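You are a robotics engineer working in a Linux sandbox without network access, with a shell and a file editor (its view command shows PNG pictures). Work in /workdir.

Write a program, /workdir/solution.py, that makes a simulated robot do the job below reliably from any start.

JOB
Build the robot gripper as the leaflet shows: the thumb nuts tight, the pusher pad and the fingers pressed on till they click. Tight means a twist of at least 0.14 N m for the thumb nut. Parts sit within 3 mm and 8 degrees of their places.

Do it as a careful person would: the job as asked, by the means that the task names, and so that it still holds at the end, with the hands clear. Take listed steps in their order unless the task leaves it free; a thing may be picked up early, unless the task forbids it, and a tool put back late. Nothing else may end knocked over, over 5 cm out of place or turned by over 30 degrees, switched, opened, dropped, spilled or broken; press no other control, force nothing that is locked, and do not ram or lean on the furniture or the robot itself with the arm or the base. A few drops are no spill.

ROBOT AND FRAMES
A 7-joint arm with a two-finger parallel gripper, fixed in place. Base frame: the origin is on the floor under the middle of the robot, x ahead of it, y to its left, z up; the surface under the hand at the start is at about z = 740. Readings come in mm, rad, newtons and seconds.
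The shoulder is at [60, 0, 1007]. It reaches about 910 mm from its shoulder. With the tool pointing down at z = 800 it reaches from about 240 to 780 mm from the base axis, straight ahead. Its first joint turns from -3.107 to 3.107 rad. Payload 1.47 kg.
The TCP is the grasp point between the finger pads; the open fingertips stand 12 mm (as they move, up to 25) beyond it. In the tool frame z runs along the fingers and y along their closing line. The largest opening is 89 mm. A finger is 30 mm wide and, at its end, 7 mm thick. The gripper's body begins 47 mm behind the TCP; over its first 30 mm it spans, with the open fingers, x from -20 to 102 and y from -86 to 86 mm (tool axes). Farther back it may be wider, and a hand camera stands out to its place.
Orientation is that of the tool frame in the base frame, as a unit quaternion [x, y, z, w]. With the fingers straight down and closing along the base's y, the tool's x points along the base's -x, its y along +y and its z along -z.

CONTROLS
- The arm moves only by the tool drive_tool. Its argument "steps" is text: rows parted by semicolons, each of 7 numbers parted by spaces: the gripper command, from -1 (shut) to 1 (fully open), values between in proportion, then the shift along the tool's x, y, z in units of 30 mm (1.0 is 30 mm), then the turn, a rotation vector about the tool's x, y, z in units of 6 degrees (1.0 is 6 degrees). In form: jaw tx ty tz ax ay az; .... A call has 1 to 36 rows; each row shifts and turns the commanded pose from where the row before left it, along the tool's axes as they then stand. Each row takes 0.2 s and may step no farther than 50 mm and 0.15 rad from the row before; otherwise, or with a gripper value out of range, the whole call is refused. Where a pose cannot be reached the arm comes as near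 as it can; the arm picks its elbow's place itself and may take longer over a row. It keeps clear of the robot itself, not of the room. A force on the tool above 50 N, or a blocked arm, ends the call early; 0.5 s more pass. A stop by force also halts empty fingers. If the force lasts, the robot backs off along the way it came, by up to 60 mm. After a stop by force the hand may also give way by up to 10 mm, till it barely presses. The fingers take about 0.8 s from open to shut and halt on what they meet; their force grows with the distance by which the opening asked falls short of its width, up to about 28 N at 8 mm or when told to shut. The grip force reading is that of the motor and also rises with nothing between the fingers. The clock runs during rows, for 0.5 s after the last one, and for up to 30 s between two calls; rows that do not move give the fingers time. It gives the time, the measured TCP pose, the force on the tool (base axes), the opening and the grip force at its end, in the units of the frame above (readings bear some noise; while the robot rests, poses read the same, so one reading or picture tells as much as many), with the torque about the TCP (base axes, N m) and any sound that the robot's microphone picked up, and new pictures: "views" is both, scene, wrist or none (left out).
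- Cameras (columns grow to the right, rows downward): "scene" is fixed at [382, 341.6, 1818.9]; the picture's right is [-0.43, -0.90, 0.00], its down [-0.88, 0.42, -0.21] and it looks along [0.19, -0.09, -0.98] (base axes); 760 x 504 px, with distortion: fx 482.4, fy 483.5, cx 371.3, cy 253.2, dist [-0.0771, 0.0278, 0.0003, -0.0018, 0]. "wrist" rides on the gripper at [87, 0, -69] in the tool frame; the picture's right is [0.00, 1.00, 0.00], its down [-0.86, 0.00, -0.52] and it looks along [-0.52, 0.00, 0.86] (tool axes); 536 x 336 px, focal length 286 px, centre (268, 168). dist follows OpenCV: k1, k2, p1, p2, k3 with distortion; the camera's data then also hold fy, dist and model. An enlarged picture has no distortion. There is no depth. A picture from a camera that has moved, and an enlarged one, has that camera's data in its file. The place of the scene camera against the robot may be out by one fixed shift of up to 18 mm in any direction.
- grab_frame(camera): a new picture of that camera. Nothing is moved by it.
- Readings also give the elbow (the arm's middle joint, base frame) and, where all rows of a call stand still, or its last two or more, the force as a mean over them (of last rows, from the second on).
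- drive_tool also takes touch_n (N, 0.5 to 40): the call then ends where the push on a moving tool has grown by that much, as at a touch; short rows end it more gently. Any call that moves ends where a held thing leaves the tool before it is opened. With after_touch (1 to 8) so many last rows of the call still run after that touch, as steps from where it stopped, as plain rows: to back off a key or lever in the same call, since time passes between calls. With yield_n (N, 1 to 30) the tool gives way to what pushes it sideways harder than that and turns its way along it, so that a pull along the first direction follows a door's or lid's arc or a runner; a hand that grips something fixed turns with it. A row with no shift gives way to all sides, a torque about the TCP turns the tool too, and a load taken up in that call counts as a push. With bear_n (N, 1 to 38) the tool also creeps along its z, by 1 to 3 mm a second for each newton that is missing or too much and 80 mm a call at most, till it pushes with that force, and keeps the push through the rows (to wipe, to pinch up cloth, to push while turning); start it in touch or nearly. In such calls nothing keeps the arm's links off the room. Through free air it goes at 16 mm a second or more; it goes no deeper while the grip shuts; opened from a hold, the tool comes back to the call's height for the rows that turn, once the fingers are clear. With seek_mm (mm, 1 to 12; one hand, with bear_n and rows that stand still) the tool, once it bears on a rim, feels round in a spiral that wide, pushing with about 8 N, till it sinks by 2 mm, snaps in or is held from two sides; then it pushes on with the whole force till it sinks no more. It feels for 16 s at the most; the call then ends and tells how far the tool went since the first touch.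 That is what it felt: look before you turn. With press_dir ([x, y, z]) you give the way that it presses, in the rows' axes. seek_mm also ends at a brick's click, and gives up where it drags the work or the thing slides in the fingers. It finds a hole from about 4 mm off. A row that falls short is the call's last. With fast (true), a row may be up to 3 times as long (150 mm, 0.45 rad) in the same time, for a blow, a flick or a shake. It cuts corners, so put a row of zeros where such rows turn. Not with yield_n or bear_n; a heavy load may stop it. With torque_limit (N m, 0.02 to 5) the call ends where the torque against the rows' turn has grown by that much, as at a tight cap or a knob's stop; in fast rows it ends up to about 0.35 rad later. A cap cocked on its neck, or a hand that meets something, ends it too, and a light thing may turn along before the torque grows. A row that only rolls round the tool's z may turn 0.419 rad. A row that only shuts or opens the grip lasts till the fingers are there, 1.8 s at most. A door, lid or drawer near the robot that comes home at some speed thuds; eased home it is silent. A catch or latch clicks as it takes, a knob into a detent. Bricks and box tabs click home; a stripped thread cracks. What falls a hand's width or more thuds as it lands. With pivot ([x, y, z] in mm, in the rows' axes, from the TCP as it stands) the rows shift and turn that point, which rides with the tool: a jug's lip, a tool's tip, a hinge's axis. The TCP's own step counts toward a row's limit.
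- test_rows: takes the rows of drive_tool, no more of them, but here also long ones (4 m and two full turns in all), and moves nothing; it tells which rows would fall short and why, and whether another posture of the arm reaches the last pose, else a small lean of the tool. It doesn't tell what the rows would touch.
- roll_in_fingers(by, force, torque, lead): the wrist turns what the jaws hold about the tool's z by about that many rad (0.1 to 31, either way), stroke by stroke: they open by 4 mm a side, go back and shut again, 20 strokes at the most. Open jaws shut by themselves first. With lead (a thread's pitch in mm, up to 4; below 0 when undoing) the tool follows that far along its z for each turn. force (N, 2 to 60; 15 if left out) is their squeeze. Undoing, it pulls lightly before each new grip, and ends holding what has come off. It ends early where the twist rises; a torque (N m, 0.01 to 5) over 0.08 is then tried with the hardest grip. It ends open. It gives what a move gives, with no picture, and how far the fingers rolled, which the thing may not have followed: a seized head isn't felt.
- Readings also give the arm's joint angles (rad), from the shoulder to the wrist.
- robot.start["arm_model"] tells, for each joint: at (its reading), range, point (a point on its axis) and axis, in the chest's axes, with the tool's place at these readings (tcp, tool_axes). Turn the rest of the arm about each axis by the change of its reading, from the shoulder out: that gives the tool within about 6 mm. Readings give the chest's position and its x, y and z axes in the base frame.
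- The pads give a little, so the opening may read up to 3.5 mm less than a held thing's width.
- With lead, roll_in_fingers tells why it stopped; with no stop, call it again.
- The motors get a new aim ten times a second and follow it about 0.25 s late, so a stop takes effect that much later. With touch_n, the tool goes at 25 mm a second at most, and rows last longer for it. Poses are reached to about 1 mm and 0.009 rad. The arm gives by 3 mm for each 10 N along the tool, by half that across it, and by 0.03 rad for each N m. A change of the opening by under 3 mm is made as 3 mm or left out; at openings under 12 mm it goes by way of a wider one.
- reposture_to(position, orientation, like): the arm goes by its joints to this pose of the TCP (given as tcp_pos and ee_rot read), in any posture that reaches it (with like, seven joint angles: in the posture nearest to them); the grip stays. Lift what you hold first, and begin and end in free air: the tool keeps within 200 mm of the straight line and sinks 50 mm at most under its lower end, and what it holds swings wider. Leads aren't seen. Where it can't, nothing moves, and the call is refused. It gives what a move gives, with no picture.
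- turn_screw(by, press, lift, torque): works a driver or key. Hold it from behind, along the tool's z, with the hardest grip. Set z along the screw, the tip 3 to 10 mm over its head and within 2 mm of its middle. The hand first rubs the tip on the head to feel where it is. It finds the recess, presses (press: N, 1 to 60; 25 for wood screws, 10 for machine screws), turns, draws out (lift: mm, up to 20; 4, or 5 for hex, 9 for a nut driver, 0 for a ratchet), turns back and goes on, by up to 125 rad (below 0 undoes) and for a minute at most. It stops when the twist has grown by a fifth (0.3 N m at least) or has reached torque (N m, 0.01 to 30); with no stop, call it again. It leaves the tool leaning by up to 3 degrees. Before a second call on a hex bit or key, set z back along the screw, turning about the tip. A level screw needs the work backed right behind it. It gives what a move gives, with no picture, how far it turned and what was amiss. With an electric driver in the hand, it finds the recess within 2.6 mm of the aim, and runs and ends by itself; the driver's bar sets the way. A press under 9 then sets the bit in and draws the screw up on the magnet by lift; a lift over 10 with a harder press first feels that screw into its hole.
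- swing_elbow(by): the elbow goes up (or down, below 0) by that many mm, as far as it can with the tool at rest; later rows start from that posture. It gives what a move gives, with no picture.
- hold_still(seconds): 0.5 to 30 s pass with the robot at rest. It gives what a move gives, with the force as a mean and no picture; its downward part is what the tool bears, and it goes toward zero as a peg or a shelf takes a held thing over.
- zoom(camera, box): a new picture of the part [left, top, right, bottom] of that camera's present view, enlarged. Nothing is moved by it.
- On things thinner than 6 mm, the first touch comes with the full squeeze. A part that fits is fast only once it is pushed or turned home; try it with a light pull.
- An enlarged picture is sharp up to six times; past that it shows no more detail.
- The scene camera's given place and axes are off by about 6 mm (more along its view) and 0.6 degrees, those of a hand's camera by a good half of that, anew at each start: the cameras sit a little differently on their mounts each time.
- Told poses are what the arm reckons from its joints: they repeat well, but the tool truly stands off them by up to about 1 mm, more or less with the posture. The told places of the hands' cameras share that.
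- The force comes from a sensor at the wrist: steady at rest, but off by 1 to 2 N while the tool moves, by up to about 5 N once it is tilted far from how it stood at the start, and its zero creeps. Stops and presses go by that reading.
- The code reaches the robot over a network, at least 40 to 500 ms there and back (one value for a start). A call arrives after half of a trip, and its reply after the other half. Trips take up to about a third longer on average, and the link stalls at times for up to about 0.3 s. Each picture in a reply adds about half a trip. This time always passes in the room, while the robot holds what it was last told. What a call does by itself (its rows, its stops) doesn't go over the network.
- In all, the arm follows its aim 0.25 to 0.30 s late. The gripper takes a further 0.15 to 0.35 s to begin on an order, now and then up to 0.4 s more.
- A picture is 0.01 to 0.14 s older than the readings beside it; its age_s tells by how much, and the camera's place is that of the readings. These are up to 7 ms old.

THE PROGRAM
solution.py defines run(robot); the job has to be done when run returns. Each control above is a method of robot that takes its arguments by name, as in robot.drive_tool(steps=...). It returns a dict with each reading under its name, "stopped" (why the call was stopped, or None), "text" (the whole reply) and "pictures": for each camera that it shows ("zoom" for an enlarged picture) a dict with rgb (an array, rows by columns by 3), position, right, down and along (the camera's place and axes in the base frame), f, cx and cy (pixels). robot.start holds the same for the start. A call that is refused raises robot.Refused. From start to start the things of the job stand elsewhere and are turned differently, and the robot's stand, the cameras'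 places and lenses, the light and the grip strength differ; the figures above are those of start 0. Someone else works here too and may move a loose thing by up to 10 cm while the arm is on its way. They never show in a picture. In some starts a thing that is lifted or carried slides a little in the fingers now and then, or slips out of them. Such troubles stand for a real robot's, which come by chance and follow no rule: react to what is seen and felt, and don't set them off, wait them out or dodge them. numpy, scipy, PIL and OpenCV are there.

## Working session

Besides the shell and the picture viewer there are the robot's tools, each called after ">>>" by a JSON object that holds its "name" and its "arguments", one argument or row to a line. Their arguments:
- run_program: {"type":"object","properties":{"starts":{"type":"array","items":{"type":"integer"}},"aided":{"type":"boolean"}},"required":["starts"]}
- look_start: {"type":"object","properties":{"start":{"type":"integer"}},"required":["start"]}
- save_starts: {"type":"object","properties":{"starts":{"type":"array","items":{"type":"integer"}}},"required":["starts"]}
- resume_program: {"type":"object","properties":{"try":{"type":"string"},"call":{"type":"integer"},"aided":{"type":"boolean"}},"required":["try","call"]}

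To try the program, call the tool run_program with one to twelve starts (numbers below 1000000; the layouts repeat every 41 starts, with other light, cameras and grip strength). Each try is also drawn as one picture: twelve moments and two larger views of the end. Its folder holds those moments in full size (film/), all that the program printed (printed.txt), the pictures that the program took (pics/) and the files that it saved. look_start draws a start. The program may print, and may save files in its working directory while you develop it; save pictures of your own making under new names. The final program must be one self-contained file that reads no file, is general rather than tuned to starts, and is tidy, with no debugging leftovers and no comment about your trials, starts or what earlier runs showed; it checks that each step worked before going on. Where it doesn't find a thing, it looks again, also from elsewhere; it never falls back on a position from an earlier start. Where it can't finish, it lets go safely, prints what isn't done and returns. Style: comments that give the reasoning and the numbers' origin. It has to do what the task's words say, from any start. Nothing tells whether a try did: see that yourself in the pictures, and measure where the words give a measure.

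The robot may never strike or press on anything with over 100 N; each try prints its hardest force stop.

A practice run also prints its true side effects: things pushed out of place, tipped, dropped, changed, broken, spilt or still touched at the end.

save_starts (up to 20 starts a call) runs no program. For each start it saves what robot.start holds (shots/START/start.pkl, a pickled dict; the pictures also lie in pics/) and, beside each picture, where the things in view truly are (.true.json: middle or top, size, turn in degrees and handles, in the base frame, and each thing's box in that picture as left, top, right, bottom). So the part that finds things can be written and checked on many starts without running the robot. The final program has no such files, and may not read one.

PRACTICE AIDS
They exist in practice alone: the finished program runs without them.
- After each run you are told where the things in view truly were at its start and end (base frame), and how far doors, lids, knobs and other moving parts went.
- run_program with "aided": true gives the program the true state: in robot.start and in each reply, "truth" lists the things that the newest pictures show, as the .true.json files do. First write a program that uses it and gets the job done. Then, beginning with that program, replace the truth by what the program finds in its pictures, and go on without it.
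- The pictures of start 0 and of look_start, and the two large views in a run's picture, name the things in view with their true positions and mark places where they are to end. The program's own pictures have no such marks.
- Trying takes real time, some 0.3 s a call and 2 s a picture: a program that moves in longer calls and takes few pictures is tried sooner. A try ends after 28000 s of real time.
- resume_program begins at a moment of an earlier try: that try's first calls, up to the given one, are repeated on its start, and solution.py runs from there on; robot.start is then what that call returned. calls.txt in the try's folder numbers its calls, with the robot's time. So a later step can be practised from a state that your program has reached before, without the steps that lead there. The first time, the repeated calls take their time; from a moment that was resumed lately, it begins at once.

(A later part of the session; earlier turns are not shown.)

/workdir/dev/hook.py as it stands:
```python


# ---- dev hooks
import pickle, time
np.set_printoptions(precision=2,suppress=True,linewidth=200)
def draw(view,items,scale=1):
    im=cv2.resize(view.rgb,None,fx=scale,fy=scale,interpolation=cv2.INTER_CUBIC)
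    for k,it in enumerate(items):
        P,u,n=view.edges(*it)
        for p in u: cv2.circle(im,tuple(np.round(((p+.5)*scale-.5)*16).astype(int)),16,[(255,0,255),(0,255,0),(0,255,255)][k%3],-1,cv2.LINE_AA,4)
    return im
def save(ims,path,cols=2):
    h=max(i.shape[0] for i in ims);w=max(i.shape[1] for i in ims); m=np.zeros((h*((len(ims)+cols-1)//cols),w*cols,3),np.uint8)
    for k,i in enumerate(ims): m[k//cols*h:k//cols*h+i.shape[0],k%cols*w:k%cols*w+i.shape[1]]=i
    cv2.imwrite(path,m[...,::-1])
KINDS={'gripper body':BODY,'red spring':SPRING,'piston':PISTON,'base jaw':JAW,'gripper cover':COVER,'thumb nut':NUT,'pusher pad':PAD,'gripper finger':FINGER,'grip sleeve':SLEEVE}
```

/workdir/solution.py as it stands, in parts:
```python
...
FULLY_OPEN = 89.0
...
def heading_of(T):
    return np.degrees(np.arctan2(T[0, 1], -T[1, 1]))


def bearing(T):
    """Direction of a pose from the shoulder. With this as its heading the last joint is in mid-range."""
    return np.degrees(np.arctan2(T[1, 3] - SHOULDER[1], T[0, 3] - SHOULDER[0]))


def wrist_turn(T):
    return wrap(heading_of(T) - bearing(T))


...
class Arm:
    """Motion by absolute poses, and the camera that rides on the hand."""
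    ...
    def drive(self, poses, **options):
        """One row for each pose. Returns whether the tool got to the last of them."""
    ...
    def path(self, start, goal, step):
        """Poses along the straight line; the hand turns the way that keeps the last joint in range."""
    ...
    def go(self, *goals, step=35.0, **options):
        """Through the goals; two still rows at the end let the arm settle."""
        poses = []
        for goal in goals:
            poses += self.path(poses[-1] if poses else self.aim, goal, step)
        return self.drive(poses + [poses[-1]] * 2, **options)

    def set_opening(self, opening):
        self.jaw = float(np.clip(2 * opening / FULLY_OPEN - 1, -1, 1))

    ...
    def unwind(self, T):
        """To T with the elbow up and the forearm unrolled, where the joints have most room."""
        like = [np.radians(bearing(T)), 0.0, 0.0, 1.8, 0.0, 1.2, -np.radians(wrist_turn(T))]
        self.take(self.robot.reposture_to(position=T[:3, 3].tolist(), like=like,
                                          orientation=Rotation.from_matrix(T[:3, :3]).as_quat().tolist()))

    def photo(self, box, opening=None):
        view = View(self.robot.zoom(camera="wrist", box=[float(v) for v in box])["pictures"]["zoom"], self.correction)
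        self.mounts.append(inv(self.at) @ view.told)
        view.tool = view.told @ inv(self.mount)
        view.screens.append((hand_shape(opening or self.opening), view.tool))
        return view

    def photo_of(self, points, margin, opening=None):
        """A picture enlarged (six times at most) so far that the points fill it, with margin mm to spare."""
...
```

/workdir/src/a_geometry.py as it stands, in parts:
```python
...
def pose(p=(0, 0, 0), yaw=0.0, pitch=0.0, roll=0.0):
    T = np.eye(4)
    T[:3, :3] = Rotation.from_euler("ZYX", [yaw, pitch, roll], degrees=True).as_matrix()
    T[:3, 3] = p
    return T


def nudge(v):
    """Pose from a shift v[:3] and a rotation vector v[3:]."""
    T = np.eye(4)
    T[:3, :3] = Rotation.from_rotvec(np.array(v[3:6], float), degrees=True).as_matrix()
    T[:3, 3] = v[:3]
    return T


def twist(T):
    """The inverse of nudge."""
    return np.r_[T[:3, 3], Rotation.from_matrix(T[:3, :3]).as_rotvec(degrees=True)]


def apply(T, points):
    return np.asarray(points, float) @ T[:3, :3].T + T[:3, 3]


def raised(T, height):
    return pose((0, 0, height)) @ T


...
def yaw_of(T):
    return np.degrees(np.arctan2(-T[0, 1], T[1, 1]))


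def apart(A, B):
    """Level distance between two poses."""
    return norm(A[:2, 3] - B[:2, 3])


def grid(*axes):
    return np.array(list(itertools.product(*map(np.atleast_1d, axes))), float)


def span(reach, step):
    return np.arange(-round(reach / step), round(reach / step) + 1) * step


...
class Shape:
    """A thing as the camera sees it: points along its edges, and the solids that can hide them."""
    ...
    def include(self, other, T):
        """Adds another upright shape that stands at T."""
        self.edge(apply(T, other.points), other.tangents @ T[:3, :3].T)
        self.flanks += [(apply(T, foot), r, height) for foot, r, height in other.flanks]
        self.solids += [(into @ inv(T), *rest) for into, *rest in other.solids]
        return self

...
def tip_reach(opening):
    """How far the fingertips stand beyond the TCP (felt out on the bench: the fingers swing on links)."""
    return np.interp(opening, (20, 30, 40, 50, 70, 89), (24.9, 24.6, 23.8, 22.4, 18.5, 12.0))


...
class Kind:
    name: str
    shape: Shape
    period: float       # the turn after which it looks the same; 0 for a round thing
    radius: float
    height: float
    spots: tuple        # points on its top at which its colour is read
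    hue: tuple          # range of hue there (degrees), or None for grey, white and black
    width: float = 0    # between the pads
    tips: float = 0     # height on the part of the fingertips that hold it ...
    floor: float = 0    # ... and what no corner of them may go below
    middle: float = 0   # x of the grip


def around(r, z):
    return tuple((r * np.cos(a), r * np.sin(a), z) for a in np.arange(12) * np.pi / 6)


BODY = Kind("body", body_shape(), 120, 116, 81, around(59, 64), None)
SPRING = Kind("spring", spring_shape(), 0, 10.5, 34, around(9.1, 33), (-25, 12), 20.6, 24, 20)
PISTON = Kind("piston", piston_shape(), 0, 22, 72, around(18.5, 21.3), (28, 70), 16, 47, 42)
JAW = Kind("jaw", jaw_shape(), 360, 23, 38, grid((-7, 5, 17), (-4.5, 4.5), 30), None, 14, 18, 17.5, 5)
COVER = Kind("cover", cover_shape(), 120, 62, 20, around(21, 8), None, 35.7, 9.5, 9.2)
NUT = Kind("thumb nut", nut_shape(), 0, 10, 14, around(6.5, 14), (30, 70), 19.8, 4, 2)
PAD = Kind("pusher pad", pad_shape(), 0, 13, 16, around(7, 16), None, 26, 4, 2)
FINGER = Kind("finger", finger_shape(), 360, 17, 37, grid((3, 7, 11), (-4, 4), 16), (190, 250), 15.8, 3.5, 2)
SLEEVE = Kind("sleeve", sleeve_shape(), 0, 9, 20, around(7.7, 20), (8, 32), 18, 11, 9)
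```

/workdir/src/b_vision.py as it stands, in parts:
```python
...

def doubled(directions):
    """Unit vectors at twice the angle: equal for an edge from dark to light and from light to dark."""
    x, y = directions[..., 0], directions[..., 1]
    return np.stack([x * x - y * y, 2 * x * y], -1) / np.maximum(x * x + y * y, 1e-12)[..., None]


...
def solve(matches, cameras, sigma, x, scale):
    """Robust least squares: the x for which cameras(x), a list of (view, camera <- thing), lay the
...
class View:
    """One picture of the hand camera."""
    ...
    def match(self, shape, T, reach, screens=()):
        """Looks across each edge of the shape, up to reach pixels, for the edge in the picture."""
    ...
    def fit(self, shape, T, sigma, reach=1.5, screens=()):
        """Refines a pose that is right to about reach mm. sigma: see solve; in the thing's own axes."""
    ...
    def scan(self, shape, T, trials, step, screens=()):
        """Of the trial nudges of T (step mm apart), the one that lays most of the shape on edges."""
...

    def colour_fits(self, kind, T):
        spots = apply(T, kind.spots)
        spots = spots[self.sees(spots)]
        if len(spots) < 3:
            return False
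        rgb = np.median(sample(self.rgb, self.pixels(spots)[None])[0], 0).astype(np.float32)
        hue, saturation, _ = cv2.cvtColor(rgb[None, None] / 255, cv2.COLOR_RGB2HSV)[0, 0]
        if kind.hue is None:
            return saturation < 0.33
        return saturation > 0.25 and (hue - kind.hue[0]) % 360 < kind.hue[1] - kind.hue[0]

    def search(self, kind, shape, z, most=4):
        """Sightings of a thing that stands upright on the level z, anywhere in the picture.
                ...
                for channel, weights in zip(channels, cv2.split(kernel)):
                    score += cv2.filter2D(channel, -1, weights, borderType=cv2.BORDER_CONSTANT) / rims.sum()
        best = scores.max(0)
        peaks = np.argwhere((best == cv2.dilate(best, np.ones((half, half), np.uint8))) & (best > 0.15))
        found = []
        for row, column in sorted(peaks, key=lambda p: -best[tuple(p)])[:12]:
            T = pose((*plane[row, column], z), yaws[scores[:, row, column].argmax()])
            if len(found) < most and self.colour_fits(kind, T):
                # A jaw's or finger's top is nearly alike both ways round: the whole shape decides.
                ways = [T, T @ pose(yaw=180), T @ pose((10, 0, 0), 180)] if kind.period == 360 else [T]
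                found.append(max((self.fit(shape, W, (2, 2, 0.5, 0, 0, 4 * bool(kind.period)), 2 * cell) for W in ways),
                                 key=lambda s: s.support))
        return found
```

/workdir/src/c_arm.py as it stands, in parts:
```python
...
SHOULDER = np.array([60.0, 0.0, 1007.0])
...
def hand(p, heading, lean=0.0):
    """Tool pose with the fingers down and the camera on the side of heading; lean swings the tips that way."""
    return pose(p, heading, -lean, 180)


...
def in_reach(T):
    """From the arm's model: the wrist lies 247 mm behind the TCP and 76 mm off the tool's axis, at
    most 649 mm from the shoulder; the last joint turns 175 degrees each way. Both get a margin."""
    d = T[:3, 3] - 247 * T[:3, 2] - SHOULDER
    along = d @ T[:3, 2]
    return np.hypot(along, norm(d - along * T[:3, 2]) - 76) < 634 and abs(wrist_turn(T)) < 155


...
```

```bash
cd /workdir && python3 dev/t1.py 3 5 15 16 | sed -E 's/\(F[0-9] 0\.[0-2][0-9] [-0-9,]+\) ?//g'
```

```text
3 body 1/1 1.6s [0:0 0.85 d3 y0] [1:0 0.72 d3 y1] 
3 spring 1/1 0.2s [2:0 0.82 d2 y0]
3 piston 1/1 0.8s [1:0 0.87 d2 y0] [2:0 0.78 d3 y0] 
3 jaw 3/3 8.7s (F0 0.37 448,47) (F0 0.34 495,98) [1:1 0.59 d3 y-0] [1:2 0.68 d3 y-0] [1:0 0.65 d4 y-1] (F3 0.37 837,97) (F3 0.31 821,241) (F3 0.42 842,241) (F3 0.31 818,15) (F5 0.32 464,-159) 
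3 cover 1/1 1.4s [2:0 0.61 d2 y-0] 
3 thumb nut 3/3 0.2s (F0 0.31 464,-33) (F2 0.33 572,298) (F2 0.33 559,297) (F3 0.39 877,49) [4:0 0.68 d5 y0] [4:1 0.64 d3 y0] [4:2 0.82 d2 y0] [5:0 0.67 d3 y0] 
3 pusher pad 0/0 0.4s (F0 0.31 482,53) (F0 0.35 582,78) (F1 0.62 512,332) (F1 0.37 422,422) (F2 0.53 514,333) (F2 0.42 564,438) (F2 0.34 573,282) (F3 0.37 821,-60) (F3 0.34 838,223) (F3 0.30 819,11) (F3 0.40 789,-112) (F4 0.37 610,-275) 
3 finger 3/3 4.1s [0:0 0.70 d3 y-0] (F0 0.35 390,34) [5:1 0.87 d2 y0] [5:0 0.78 d3 y1] [5:2 0.73 d2 y0]
3 sleeve 3/3 0.3s [0:0 1.00 d2 y0] [4:2 0.98 d3 y0] [5:2 0.99 d1 y0] [5:1 0.95 d2 y0] [5:0 0.96 d2 y0]
5 body 1/1 1.6s [0:0 0.34 d2 y-1] [5:0 0.39 d4 y-3] 
5 spring 1/1 0.2s [3:0 0.99 d3 y0]
5 piston 1/1 0.7s [0:0 0.81 d4 y0] [3:0 0.81 d3 y0] 
5 jaw 3/3 9.0s [0:2 0.69 d3 y-2] [0:1 0.56 d2 y-3] (F0 0.30 593,-132) (F0 0.34 601,-41) [1:0 0.75 d2 y-0] [1:1 0.76 d1 y-0] [1:2 0.78 d2 y-0] (F2 0.31 630,252) (F3 0.32 831,-92) (F4 0.33 615,-170) 
5 cover 1/1 1.5s [2:0 0.59 d2 y-0] [3:0 0.43 d2 y-0] 
5 thumb nut 1/3 0.2s (F0 0.40 528,10) (F2 0.31 652,289) (F3 0.35 885,-49) [4:2 0.98 d2 y0] 
5 pusher pad 0/0 0.4s (F0 0.62 592,194) (F0 0.43 624,11) (F0 0.31 616,-151) (F0 0.38 565,-79) (F1 0.61 592,189) (F1 0.31 512,312) (F1 0.38 527,221) (F3 0.42 857,69) (F3 0.37 876,-48) (F5 0.39 617,-158) (F5 0.37 581,-68) (F5 0.31 570,-62) (F5 0.33 511,-156)
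5 finger 3/3 4.2s [5:0 0.81 d1 y-0] [5:1 0.82 d1 y-0] [5:2 0.73 d2 y0] 
5 sleeve 3/3 0.3s [4:0 0.96 d2 y0] [4:2 0.99 d3 y0] [4:1 0.98 d2 y0] [5:0 1.00 d3 y0]
15 body 1/1 1.5s [0:0 0.55 d3 y-1] [1:0 0.63 d3 y-1] 
15 spring 1/1 0.2s [0:0 0.51 d8 y0] [1:0 0.65 d4 y0]
15 piston 0/1 0.7s (F0 0.34 458,255) 
15 jaw 3/3 8.7s [1:2 0.78 d3 y0] [1:1 0.75 d5 y0] [1:0 0.69 d6 y0] [2:0 0.81 d4 y1] (F2 0.30 694,242) (F3 0.34 727,8) (F3 0.37 759,65) 
15 cover 1/1 1.4s [1:0 0.71 d4 y0] (F1 0.33 454,46) [2:0 0.66 d2 y0] 
15 thumb nut 3/3 0.2s [0:0 0.77 d2 y0] [0:1 0.75 d3 y0] (F0 0.30 517,-47) (F2 0.32 524,405) (F2 0.43 415,465) (F3 0.45 800,128) (F3 0.56 879,-130) [4:2 0.78 d2 y0] (F4 0.30 631,-275) [5:2 0.81 d5 y0]
15 pusher pad 0/0 0.4s (F0 0.34 520,125) (F0 0.34 443,56) (F0 0.38 539,26) (F1 0.55 425,341) (F1 0.33 463,273) (F2 0.36 529,407) (F2 0.33 408,485) (F2 0.31 697,248) (F3 0.42 868,17) (F3 0.47 861,66) (F3 0.45 740,-55) (F5 0.32 495,-109) (F5 0.32 532,-183) 
15 finger 2/3 3.9s [5:1 0.70 d1 y-1] [5:2 0.71 d3 y-1]
15 sleeve 3/3 0.3s [0:0 0.98 d2 y0] [5:0 0.92 d3 y0] [5:1 1.00 d2 y0] [5:2 0.99 d4 y0]
16 body 1/1 1.4s [0:0 0.85 d1 y-0] [3:0 0.81 d1 y-0]
16 spring 1/1 0.2s [3:0 0.78 d3 y0]
16 piston 1/1 0.6s [2:0 0.91 d1 y0] [3:0 0.81 d2 y0] 
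16 jaw 3/3 8.5s [0:2 0.69 d2 y-0] [1:0 0.70 d2 y0] [1:1 0.82 d2 y0] [1:2 0.80 d2 y1] (F1 0.30 365,416) [2:0 0.80 d2 y0] 
16 cover 1/1 1.3s [2:0 0.70 d1 y0]
16 thumb nut 3/3 0.2s (F2 0.38 667,186) [4:1 0.85 d2 y0] [4:2 0.92 d2 y0] [4:0 0.88 d3 y0]
16 pusher pad 0/0 0.4s (F0 0.62 605,238) (F0 0.37 645,-74) (F0 0.34 591,-6) (F1 0.64 605,240) (F1 0.38 556,188) (F1 0.31 540,275) (F2 0.62 606,240) (F2 0.35 666,345) (F2 0.45 529,346) (F3 0.63 607,237) (F3 0.36 656,-74) (F3 0.44 862,73) (F4 0.31 571,-212) 
16 finger 3/3 3.9s [4:1 0.83 d1 y0] [4:2 0.69 d1 y1] [5:0 0.89 d2 y1] [5:1 0.87 d2 y0] [5:2 0.34 d4 y-167]
16 sleeve 3/3 0.3s (F0 0.39 506,-8) (F0 0.33 651,-72) (F2 0.38 665,342) (F3 0.56 649,216) [4:1 0.97 d1 y0] [4:0 0.97 d2 y0] [4:2 0.98 d1 y0] (F4 0.41 574,-214) 
```

View /tmp/m2.png

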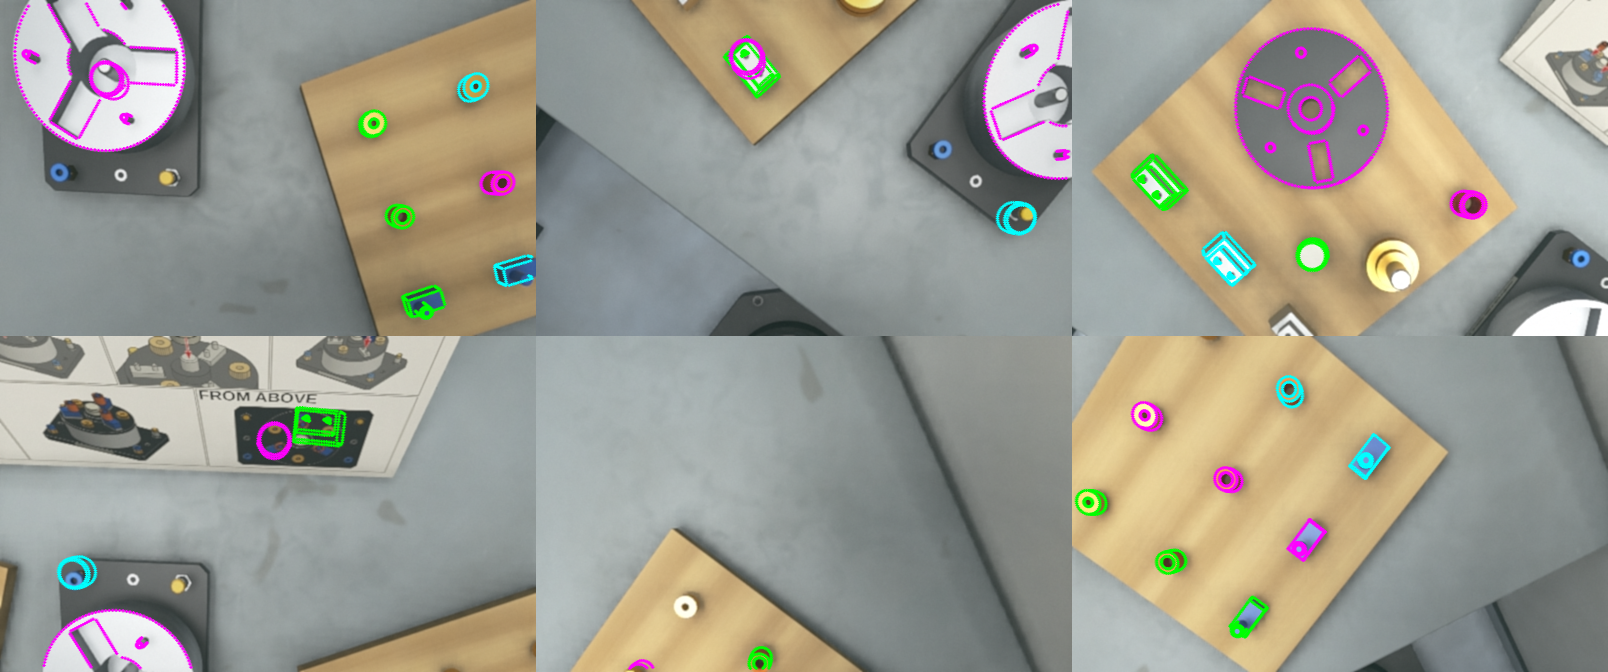

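```bash
cd /workdir && cat > dev/t2.py <<'E'
import sys,json,glob
exec(open('src/a_geometry.py').read()+open('src/b_vision.py').read()+open('src/c_arm.py').read()+open('dev/hook.py').read())
P=[]
for s in range(20):
    d={}
    for f in glob.glob(f'shots/{s}/pics/*.true.json'):
        j=json.load(open(f)); j=j if isinstance(j,list) else j.get('things',j)
        for t in j: d[(t['name'],tuple(t['centre']))]=t
    for t in d.values():
        if t['name'] in KINDS: P.append((t['name'],*t['centre'][:2]))
im=np.full((1300,900,3),255,np.uint8)
for n,x,y in P:
    k=KINDS[n]; cv2.circle(im,(int(x),int(700-y)),int(min(k.radius,62)),(200,0,0) if k.radius>40 else (0,0,0),1)
L=pickle.load(open('runs/010_start0/log.pkl','rb'))
M=inv(L[0][1])@View(L[0][0],np.eye(4)).told
for r,azs in ((430,(-30,6,42)),(575,(-32,-7,19,45)),(715,(-27,-4,19,42))):
  for az in azs:
    T=hand(SHOULDER+apply(pose(yaw=az),(r-58,0,58)),az,20); C=T@M
    c=[]
    for u,v in ((100,0),(436,0),(436,210),(100,210)):
        d=C[:3,:3]@[(u-268)/286,(v-168)/286,1]; p=C[:3,3]+d*(785-C[2,3])/d[2]; c.append((p[0],700-p[1]))
    cv2.polylines(im,[np.int32(c)],True,(0,150,255),1); print(r,az,in_reach(T))
cv2.imwrite('/tmp/a.png',cv2.resize(im[...,::-1],None,fx=.7,fy=.7,interpolation=cv2.INTER_AREA))
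log,truth=pickle.load(open('runs/008_start18/log.pkl','rb'))
log2,truth=pickle.load(open('runs/008_start11/log.pkl','rb'))
save([e['pic']['rgb'] for e in log+log2 if e.get('tag')=='pad' and 'pic' in e][:6],'/tmp/b.png',3)
E
python3 dev/t2.py
```

```text
430 -30 True
430 6 True
430 42 True
575 -32 True
575 -7 True
575 19 True
575 45 True
715 -27 True
715 -4 True
715 19 True
715 42 True
```

View /tmp/a.png

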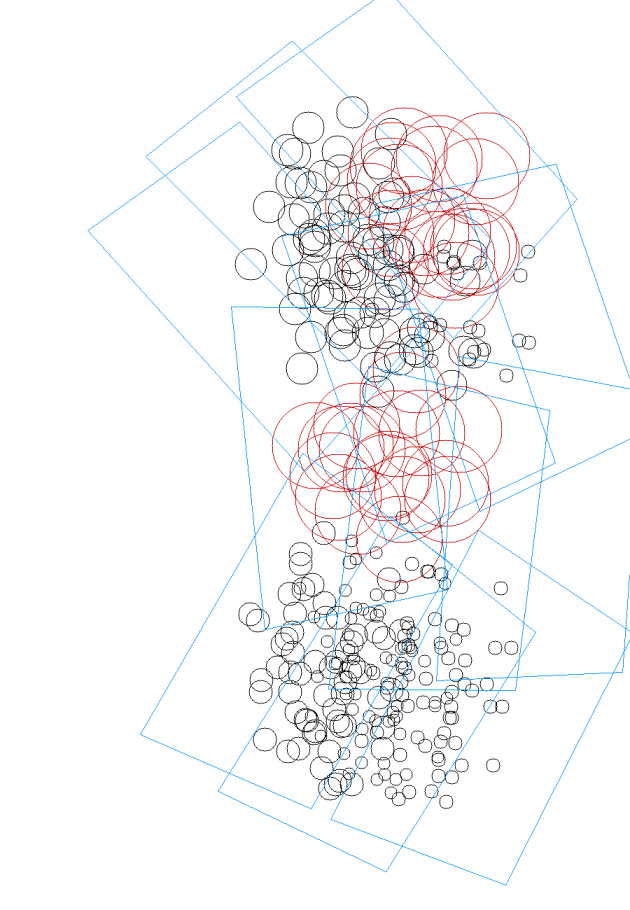

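View /tmp/b.png

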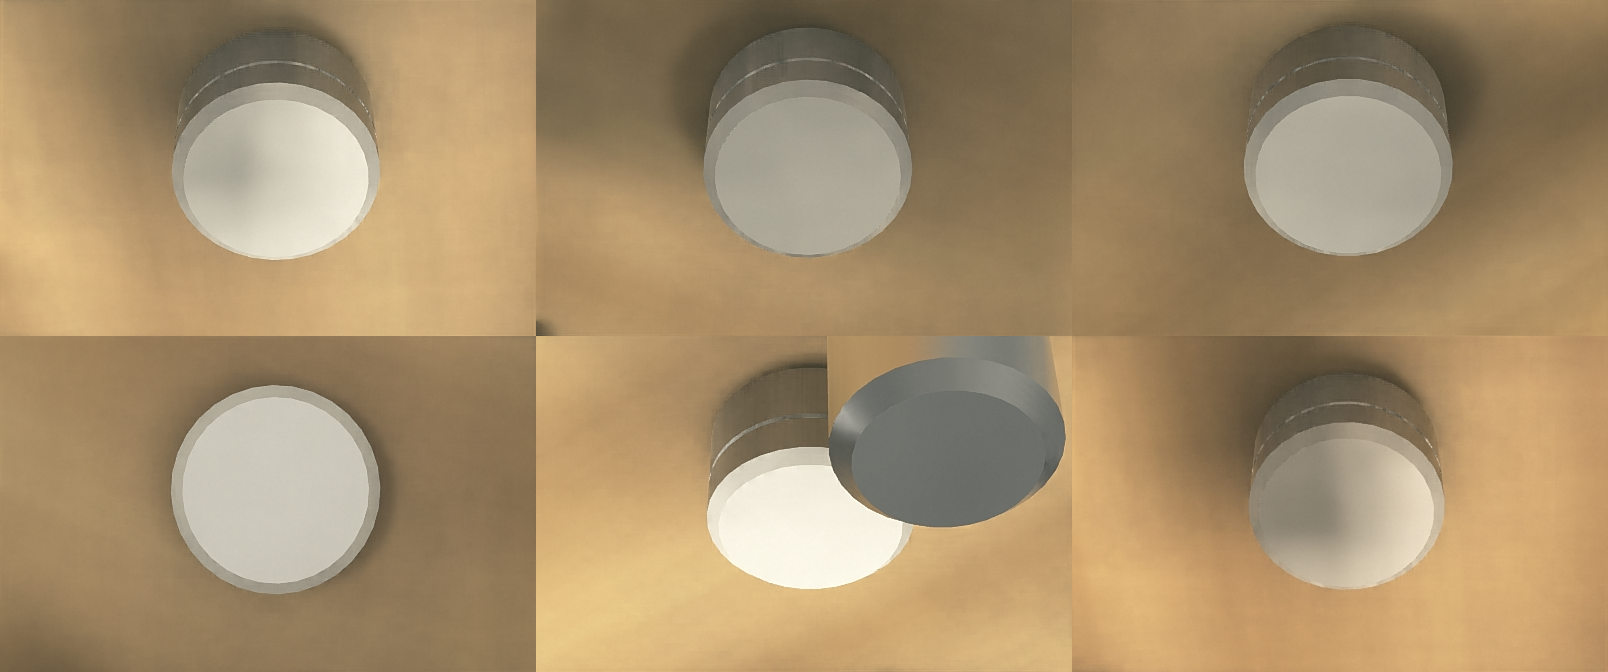

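```bash
cd /workdir && python3 - <<'E'
import re
p='src/b_vision.py'; s=open(p).read()
s=s.replace('''        hue, saturation, _ = cv2.cvtColor(rgb[None, None] / 255, cv2.COLOR_RGB2HSV)[0, 0]
        if kind.hue is None:
            return saturation < 0.33
        return saturation > 0.25 and (hue - kind.hue[0]) % 360 < kind.hue[1] - kind.hue[0]
''','''        hue, saturation, value = cv2.cvtColor(rgb[None, None] / 255, cv2.COLOR_RGB2HSV)[0, 0]
        if kind.hue is None:
            return saturation < 0.33
        glare = value > 0.9 and saturation < 0.3     # a top that mirrors the lamp loses its colour
        return glare or saturation > 0.12 and (hue - kind.hue[0]) % 360 < kind.hue[1] - kind.hue[0]
''')
s=s.replace('''    def colour_fits(self''','''    def locate(self, kind, shape, T, reach, sigma, screens=()):
        """Finds an upright thing that is within reach mm of T and turned so far that its rim moves as much."""
        step = max(0.5, reach / 8)
        turns = span(reach, 1.5 * step) * np.degrees(1 / min(kind.radius, 62)) / 2 if kind.period else 0
        T = self.scan(shape, T, grid(span(reach, step), span(reach, step), 0, 0, 0, turns), step, screens)
        return self.fit(shape, T, np.multiply(sigma, (1, 1, 1, 1, 1, bool(kind.period))), 1.5 * step + sigma[2], screens)

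    def colour_fits(self''')
s=s.replace('''                ways = [T, T @ pose(yaw=180), T @ pose((10, 0, 0), 180)] if kind.period == 360 else [T]
                found.append(max((self.fit(shape, W, (2, 2, 0.5, 0, 0, 4 * bool(kind.period)), 2 * cell) for W in ways),
                                 key=lambda s: s.support))
''','''                found.append(best_of(self.fit(shape, W, (2, 2, 0.5, 0, 0, 4 * bool(kind.period)), 2 * cell)
                                     for W in kind.look_alikes(T)))
''').replace('''                # A jaw's or finger's top is nearly alike both ways round: the whole shape decides.
''','')
s=s.replace('''def doubled(''','''def best_of(sightings):
    return max(sightings, key=lambda s: s.support)


def doubled(''')
open(p,'w').write(s)
p='src/a_geometry.py'; s=open(p).read()
s=s.replace('''    middle: float = 0   # x of the grip
''','''    middle: float = 0   # x of the grip

    def look_alikes(self, T):
        """A jaw's or finger's top is nearly alike both ways round: only the whole shape tells which."""
        return [T, T @ pose((2 * self.middle, 0, 0), 180)] if self.period == 360 else [T]

    def box(self, T):
        r = min(self.radius, 62)
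        return apply(T, [*around(r, 0), *around(r, self.height)])
''')
open(p,'w').write(s)
E
cat > src/d_job.py <<'E'


# ----------------------------------------------------------------------- job

class Setback(Exception):
    """A step didn't work out."""


@dataclass(eq=False)
class Step:
    kind: Kind
    host: "Step"            # the part that it goes on
    seat: np.ndarray        # its place in the host's frame
    lead_in: float          # how far above the seat it can first touch something
    place: np.ndarray = None    # where it was last seen in the body's frame, once it is fitted


def leaflet():
    body = Step(BODY, None, pose(), 0, pose())
    thirds = [pose(yaw=yaw) for yaw in (0, 120, 240)]
    piston = Step(PISTON, body, pose((0, 0, 26)), 38)
    jaws = [Step(JAW, body, third @ pose((35.6, 0, 48)), 16) for third in thirds]
    fingers = [Step(FINGER, jaw, pose((5, 0, 30)), 8) for jaw in jaws]
    return [body, Step(SPRING, body, pose((0, 0, 41)), 23), piston, *jaws, Step(COVER, body, pose((0, 0, 64)), 34),
            *(Step(NUT, body, third @ pose((-45, 0, 72)), 9) for third in thirds),
            Step(PAD, piston, pose((0, 0, 62)), 10), *fingers,
            *(Step(SLEEVE, finger, pose((-7, 0, 16.1)), 21) for finger in fingers)]


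# The survey: (radius from the shoulder, bearings) of tiles of about 380 x 240 mm that overlap by a third.
TILES = ((430, (42, 6, -30)), (575, (-32, -7, 19, 45)), (715, (42, 19, -4, -27)))
TILE_BOX = (100, 0, 436, 210)       # the part of the picture above the open fingers
BOARD = 20.0
UPRIGHT = (3, 3, 0.7, 0, 0, 5)


class Job:
    def __init__(self, robot):
        self.robot, self.arm = robot, Arm(robot)
        self.steps = leaflet()
        self.table = 740.0
        self.body = None
        self.tiles, self.leads, self.emptied = [], {}, []

    # ---- finding

    def overlook(self, radius, azimuth):
        self.arm.set_opening(FULLY_OPEN)
        self.arm.go(hand(SHOULDER + apply(pose(yaw=azimuth), (radius - 58, 0, 58)), azimuth, 20))

    def survey(self, shift=0):
        self.arm.unwind(hand(SHOULDER + apply(pose(yaw=20), (380, 0, 58)), 20, 20))
        self.tiles, self.leads, self.emptied = [], {}, []
        for radius, azimuths in TILES:
            for azimuth in azimuths:
                self.overlook(radius - 6 * abs(shift), azimuth + shift)
                self.tiles.append(self.arm.photo(TILE_BOX))

    def sightings(self, kind, level):
        if (kind, level) not in self.leads:
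            found = [s for tile in self.tiles for s in tile.search(kind, kind.shape, self.table + level)]
            self.leads[kind, level] = sorted(found, key=lambda s: -s.support)
        return self.leads[kind, level]

    def examine(self, kind, T):
        view = self.arm.photo_of(kind.box(T), 12)
        return best_of(view.locate(kind, kind.shape, W, 8, UPRIGHT) for W in kind.look_alikes(T))

    def candidates(self, kind):
        for shift in (None, 0, 10, -10):
            if shift is not None:
                self.survey(shift)
            tried = []
            for level in (0,) if kind is BODY else (BOARD, 0):
                for T, support in self.sightings(kind, level):
                    taken = [E for k, E in self.emptied if k is kind]
                    if support < 0.4 or any(apart(T, E) < 15 for E in tried + taken):
                        continue
                    if kind is not BODY and apart(T, self.body) < 70:
                        continue
                    tried.append(T)
                    if support < 0.65:
                        self.rise(1000)
                        self.overlook(min(apart(T, pose(SHOULDER)), 720), bearing(T))
                        T, support = self.examine(kind, T)
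                    if support > 0.55:
                        yield T

    def rise(self, z):
        if self.arm.aim[2, 3] < z - 1:
            T = self.arm.aim
            self.arm.go(T @ pose((0, 0, (z - T[2, 3]) / T[2, 2])))

    def calibrate(self, body):
        arm, views, matches = self.arm, [], []
        x = np.zeros(12)
        for turn, lean in ((0, 30), (0, 0), (110, 0), (-110, 0)):
            now = body @ nudge(x[6:])
            T = hand(apply(now, (0, 0, 64)), bearing(body) + turn, lean) @ pose((5, 0, -105))
            arm.go(T)
            view = arm.photo_of(apply(now, around(62, 64)), 12)
            seen = view.locate(BODY, BODY.shape, now, 12, (10, 10, 6, 0, 0, 5))
            seen = view.fit(BODY.shape, seen.pose, (3, 3, 3, 1, 1, 1))
            if seen.support < 0.5:
                raise Setback("the body isn't where it was seen")
            views.append(view)
            matches.append(view.match(BODY.shape, seen.pose, 2.5))
            for scale in (50, 10, 2, 0.7, 0.5):
                x = solve(matches, lambda x: [(v, inv(v.told @ nudge(x[:6])) @ body @ nudge(x[6:])) for v in views],
                          (3, 3, 6, 0.4, 0.4, 0.4, 10, 10, 1.5, 0.1, 0.1, 5), x, scale)
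            arm.correction = nudge(x[:6])
        self.body = body @ nudge(x[6:])
        self.body = pose(self.body[:3, 3], yaw_of(self.body))
        self.table = self.body[2, 3]
        self.leads = {}
        for tile in self.tiles:
            tile.camera = tile.told @ arm.correction

    def find_body(self):
        for T in self.candidates(BODY):
            try:
                return self.calibrate(T)
            except Setback:
                pass
        raise Setback("the body wasn't found")

    # ---- the assembly so far

    def fitted(self):
        return [step for step in self.steps if step.place is not None]

    def assembly(self, but=None):
        shape = Shape()
        for step in self.fitted():
            if step is not but and step.kind is not SPRING:
                shape.include(step.kind.shape, step.place)
        return shape

    def top(self):
        return self.table + max(step.place[2, 3] + step.kind.height for step in self.fitted())

    def seat_of(self, step):
        return self.body @ step.host.place @ step.seat

    # ---- taking a part

    def plan(self, step, T):
        """(tool pose at the part, part <- tool at the seat) with the least lean and turn of the wrist."""
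        kind, seat = step.kind, self.seat_of(step)
        for lean in np.arange(0, 41, 5):
            options = []
            for side, tilt in grid((0, 180), (lean, -lean) if kind.period == 360 else lean):
                shift = -7 * np.clip(tilt / 10, -1, 1)
                height = max(kind.tips, kind.floor + (15 - abs(shift)) * np.sin(np.radians(lean)))
                grip = (hand((kind.middle, 0, height), side + 90 * (kind is COVER), tilt)
                        @ pose((-shift, 0, -tip_reach(kind.width))))
                turns = np.arange(0, 360, kind.period or 360)
                picks = [T @ pose(yaw=yaw) @ grip for yaw in turns]
                if not kind.period:
                    picks = [pose(T[:3, 3], bearing(T) - side) @ grip]
                places = [seat @ pose(yaw=yaw) @ grip for yaw in turns]
                pick, place = (min(poses, key=lambda P: abs(wrist_turn(P))) for poses in (picks, places))
                if in_reach(pick) and in_reach(raised(pick, 30)) and in_reach(place) and in_reach(raised(place, 80)):
                    options.append((max(abs(wrist_turn(pick)), abs(wrist_turn(place))), pick, place, grip))
            if options:
                return min(options, key=lambda option: option[0])[1:]
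        return None

    def travel(self, goal, floor):
        """To the goal, the way there with the TCP no lower than floor."""
        def lifted(T):
            return T @ pose((0, 0, min(0, (floor - T[2, 3]) / T[2, 2]) if T[2, 3] < floor else 0))
        self.arm.go(lifted(self.arm.aim), lifted(goal), goal)

    def fetch(self, step):
        kind, arm = step.kind, self.arm
        for T in self.candidates(kind):
            plan = self.plan(step, T)
            if plan is None:
                continue
            arm.set_opening(min(kind.width + 24, FULLY_OPEN))
            self.travel(plan[0] @ pose((0, 0, -70)), self.top() + 45)
            T, support = self.examine(kind, T)
            self.emptied.append((kind, T))
            plan = self.plan(step, T)
            if support < 0.5 or plan is None:
                continue
            pick, place, grip = plan
            arm.go(pick @ pose((0, 0, -70)))
            arm.go(pick @ pose((0, 0, -30)), pick, step=10, touch_n=6)
            arm.grip(0)
            held = inv(arm.at) @ pick @ inv(grip)
            if abs(arm.opening - kind.width + 1.5) > 3:
                arm.grip(kind.width + 24)
                arm.go(pick @ pose((0, 0, -70)))
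                continue
            arm.go(raised(pick, 30), step=15)
            return held, place @ inv(grip)
        raise Setback(f"no {kind.name} was found")

    # ---- putting it on

    def in_hand(self, kind, held):
        view = self.arm.photo_of(kind.box(self.arm.at @ held), 4, kind.width)
        seen = view.locate(kind, kind.shape, view.tool @ held, 4, (1.5, 1.5, 0.7, 1, 1, 1))
        return inv(view.tool) @ seen.pose, seen.support

    def see_assembly(self, screens=(), opening=None):
        view = self.arm.photo_of(apply(self.body, around(62, 66)), 3, opening)
        seen = view.locate(BODY, self.assembly(), self.body, 4, (2, 2, 0.3, 0, 0, 2), screens)
        self.body = seen.pose
        return seen.support

    def see_part(self, step, T, sigma, screens=(), opening=None):
        view = self.arm.photo_of(step.kind.box(T), 5, opening)
        return view.locate(step.kind, step.kind.shape, T, 3, sigma, [*screens, (self.assembly(step), self.body)])

    def fit_part(self, step):
        kind, arm = step.kind, self.arm
        held, seat = self.fetch(step)
        turn = inv(self.seat_of(step)) @ seat
        hover = raised(seat, self.top() + 25 - seat[2, 3]) @ inv(held)
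        if kind is COVER:
            hover = pose(apply(pose(yaw=heading_of(hover)), (-90, 0, 0))) @ hover
        self.travel(hover, hover[2, 3])
        held, support = self.in_hand(kind, held)
        screens = [(kind.shape, arm.at @ held)]
        self.see_assembly(screens, kind.width)
        if step.host.kind is not BODY:
            seen = self.see_part(step.host, self.body @ step.host.place, (1, 1, 0.5, 0, 0, 1), screens, kind.width)
            step.host.place = inv(self.body) @ seen.pose
        seat = self.seat_of(step) @ turn
        goal = seat @ inv(held)
        arm.go(raised(goal, hover[2, 3] - goal[2, 3]), raised(goal, step.lead_in + 8), raised(goal, step.lead_in + 4))
        self.insert(step, goal)
        arm.grip(kind.width + (3 if kind is COVER else 12))
        arm.go(raised(arm.aim, 25), step=12)
        arm.set_opening(60)
        arm.go(raised(goal, 55))
        seen = self.see_part(step, self.seat_of(step), (1.5, 1.5, 2, 0, 0, 2))
        step.place = inv(self.body) @ seen.pose

    def insert(self, step, goal):
        arm = self.arm
        arm.drive(arm.path(arm.aim, raised(goal, -3 * (step.kind is not SPRING)), 2), touch_n=5)


def run(robot):
    job = Job(robot)
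    job.find_body()
    for step in job.steps[1:]:
        job.fit_part(step)
E
cat > dev/trace.py <<'E'

# ---- dev tracing
import os
class Spy:
    def __init__(s,r,n0=0): s.r=r; s.start=r.start; s.Refused=r.Refused; s.n=n0; s.last=r.start; s.truth=r.start.get('truth')
    def __getattr__(s,name):
        f=getattr(s.r,name)
        def g(**k):
            s.n+=1
            o=f(**k)
            if o.get('truth'): s.truth=o['truth']
            if 'tcp_pos' in o:
                opt={a:b for a,b in k.items() if a not in('steps','position','orientation','like')}
                snd=[l for l in o['text'].split('\n') if 'sound' in l.lower() or 'hear' in l.lower() or 'click' in l.lower()]
                LOG(f"  #{s.n} {name[:5]} {k['steps'].count(';')+1 if 'steps' in k else ''} {opt or ''} t={o['clock']:.0f} p={np.array(o['tcp_pos'])} F={np.array(o['ft_force'])} w={o['gripper_width']} {o['stopped'] or ''} {snd or ''}")
                if opt and set(opt)-{'touch_n'}: LOG('     TEXT',o['text'].replace('\n',' | ')[:900])
            return o
        return g
_log=open('trace.txt','w')
def LOG(*a): print(*a,file=_log,flush=True)
_n=[0]; SPY=[None]
_locate=View.locate
def locate(self,kind,shape,T,reach,sigma,screens=()):
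    s=_locate(self,kind,shape,T,reach,sigma,screens); _n[0]+=1
    LOG(f"  v{_n[0]:03d} {kind.name} sup={s.support:.2f} at={s.pose[:3,3]} yaw={yaw_of(s.pose):.1f} d={twist(inv(T)@s.pose)} px/mm={self.scale(T):.1f}")
    im=draw(self,[(shape,s.pose,screens)]); cv2.putText(im,f'{_n[0]} {kind.name} {s.support:.2f}',(4,16),0,.55,(255,255,0),2)
    cv2.imwrite(f'v{_n[0]:03d}.jpg',im[...,::-1])
    pickle.dump((self,kind.name,shape,T,reach,sigma,screens) if 0 else dict(rgb=self.rgb,f=self.f,centre=self.centre,camera=self.camera,told=self.told,tool=self.tool,kind=kind.name,T=T,pose=s.pose,reach=reach,sigma=sigma,shape=vars(shape),screens=[(vars(a),b) for a,b in [*self.screens,*screens]]),open(f'v{_n[0]:03d}.pkl','wb'))
    return s
View.locate=locate
ALLK=[BODY,SPRING,PISTON,JAW,COVER,NUT,PAD,FINGER,SLEEVE]
def dump(job,i):
    a=job.arm
    st=dict(i=i,n=SPY[0].n,jaw=a.jaw,aim=a.aim,correction=a.correction,picture=a.picture,mounts=a.mounts,table=job.table,body=job.body,
      tiles=[dict(rgb=t.rgb,f=t.f,cx=t.centre[0]+.5,cy=t.centre[1]+.5,right=t.told[:3,0],down=t.told[:3,1],along=t.told[:3,2],position=t.told[:3,3]) for t in job.tiles],
      emptied=[(ALLK.index(k),T) for k,T in job.emptied],places=[s.place for s in job.steps])
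    pickle.dump(st,open(f'state{i:02d}.pkl','wb'))
    LOG(f'=== step {i} {job.steps[i].kind.name if i<len(job.steps) else "end"} at call {SPY[0].n}')
def load(robot,path):
    st=pickle.load(open(path,'rb'))
    robot.start=dict(robot.start); robot.start['pictures']={'wrist':st['picture']}; robot.n=st['n']
    job=Job(robot); a=job.arm
    for k in ('jaw','aim','correction','mounts'): setattr(a,k,st[k])
    job.table,job.body=st['table'],st['body']; job.tiles=[View(t,a.correction) for t in st['tiles']]
    job.emptied=[(ALLK[k],T) for k,T in st['emptied']]
    for s,p in zip(job.steps,st['places']): s.place=p
    return job,st['i']
def run(robot):
    robot=SPY[0]=Spy(robot)
    if RESUME: job,first=load(robot,RESUME)
    else:
        job=Job(robot); job.find_body(); first=1
        LOG('cal',twist(job.arm.correction),'body',job.body[:3,3],yaw_of(job.body))
    for i in range(first,min(LAST+1,len(job.steps))):
        dump(job,i); s=job.steps[i]
        job.fit_part(s)
        LOG('placed',s.kind.name,twist(inv(s.host.place@s.seat)@s.place),'in body',s.place[:3,3])
    dump(job,min(LAST+1,len(job.steps)))
E
cat > mk.sh <<'E'
#!/bin/bash
# mk.sh LAST [RESUME_STATE]
cd /workdir
R=None; [ -n "$2" ] && R="'/workdir/runs/$2'"
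(cat src/[a-z]_*.py dev/hook.py dev/trace.py; echo "LAST=${1:-99}; RESUME=$R") > solution.py
python3 -m py_compile solution.py
E
chmod +x mk.sh; ./mk.sh 3
```

```text
(no output)
```

>>> {"name": "run_program", "arguments": {
  "starts": [0]
}}

```text
start 0: the program ran to its end; ended at 175 s after 76 calls; force stops 0; side effects: none; picture: runs/011_start0/film.png
truly, at the start (base frame, mm): gripper body middle [655.0, 87.0, 780.0], turned -36.0 degrees; red spring middle [754.0, 341.0, 777.0], turned -86.0 degrees; piston middle [674.0, 336.0, 796.0], turned -86.0 degrees; base jaw middle [558.0, 509.0, 779.0], turned -86.0 degrees; grip sleeve middle [635.0, -133.0, 770.0], turned -95.0 degrees; base jaw middle [563.0, 424.0, 779.0], turned -86.0 degrees; grip sleeve middle [628.0, -218.0, 770.0], turned -95.0 degrees; base jaw middle [569.0, 339.0, 779.0], turned -86.0 degrees; grip sleeve middle [621.0, -303.0, 770.0], turned -95.0 degrees; gripper cover middle [695.0, 478.0, 770.0], turned -86.0 degrees; gripper finger middle [555.0, -127.0, 778.0], turned -95.0 degrees; thumb nut middle [715.0, -140.0, 767.0], turned -95.0 degrees; gripper finger middle [548.0, -211.0, 778.0], turned -95.0 degrees; thumb nut middle [707.0, -225.0, 767.0], turned -95.0 degrees; gripper finger middle [541.0, -296.0, 778.0], turned -95.0 degrees; thumb nut middle [700.0, -309.0, 767.0], turned -95.0 degrees
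truly, at the end (base frame, mm): gripper body middle [655.0, 87.0, 780.0], turned -36.0 degrees; piston middle [655.0, 87.0, 802.0], turned -62.0 degrees; base jaw middle [558.0, 509.0, 779.0], turned -86.0 degrees; grip sleeve middle [635.0, -133.0, 770.0], turned -95.0 degrees; base jaw middle [676.0, 116.0, 807.0], turned 54.0 degrees; grip sleeve middle [628.0, -218.0, 770.0], turned -95.0 degrees; base jaw middle [569.0, 339.0, 779.0], turned -86.0 degrees; grip sleeve middle [621.0, -303.0, 770.0], turned -95.0 degrees; gripper cover middle [695.0, 478.0, 770.0], turned -86.0 degrees; gripper finger middle [555.0, -127.0, 778.0], turned -95.0 degrees; thumb nut middle [715.0, -140.0, 767.0], turned -95.0 degrees; gripper finger middle [548.0, -211.0, 778.0], turned -95.0 degrees; thumb nut middle [707.0, -225.0, 767.0], turned -95.0 degrees; gripper finger middle [541.0, -296.0, 778.0], turned -95.0 degrees; thumb nut middle [700.0, -309.0, 767.0], turned -95.0 degrees; pusher pad middle [624.0, 383.0, 768.0], turned -86.0 degrees
```

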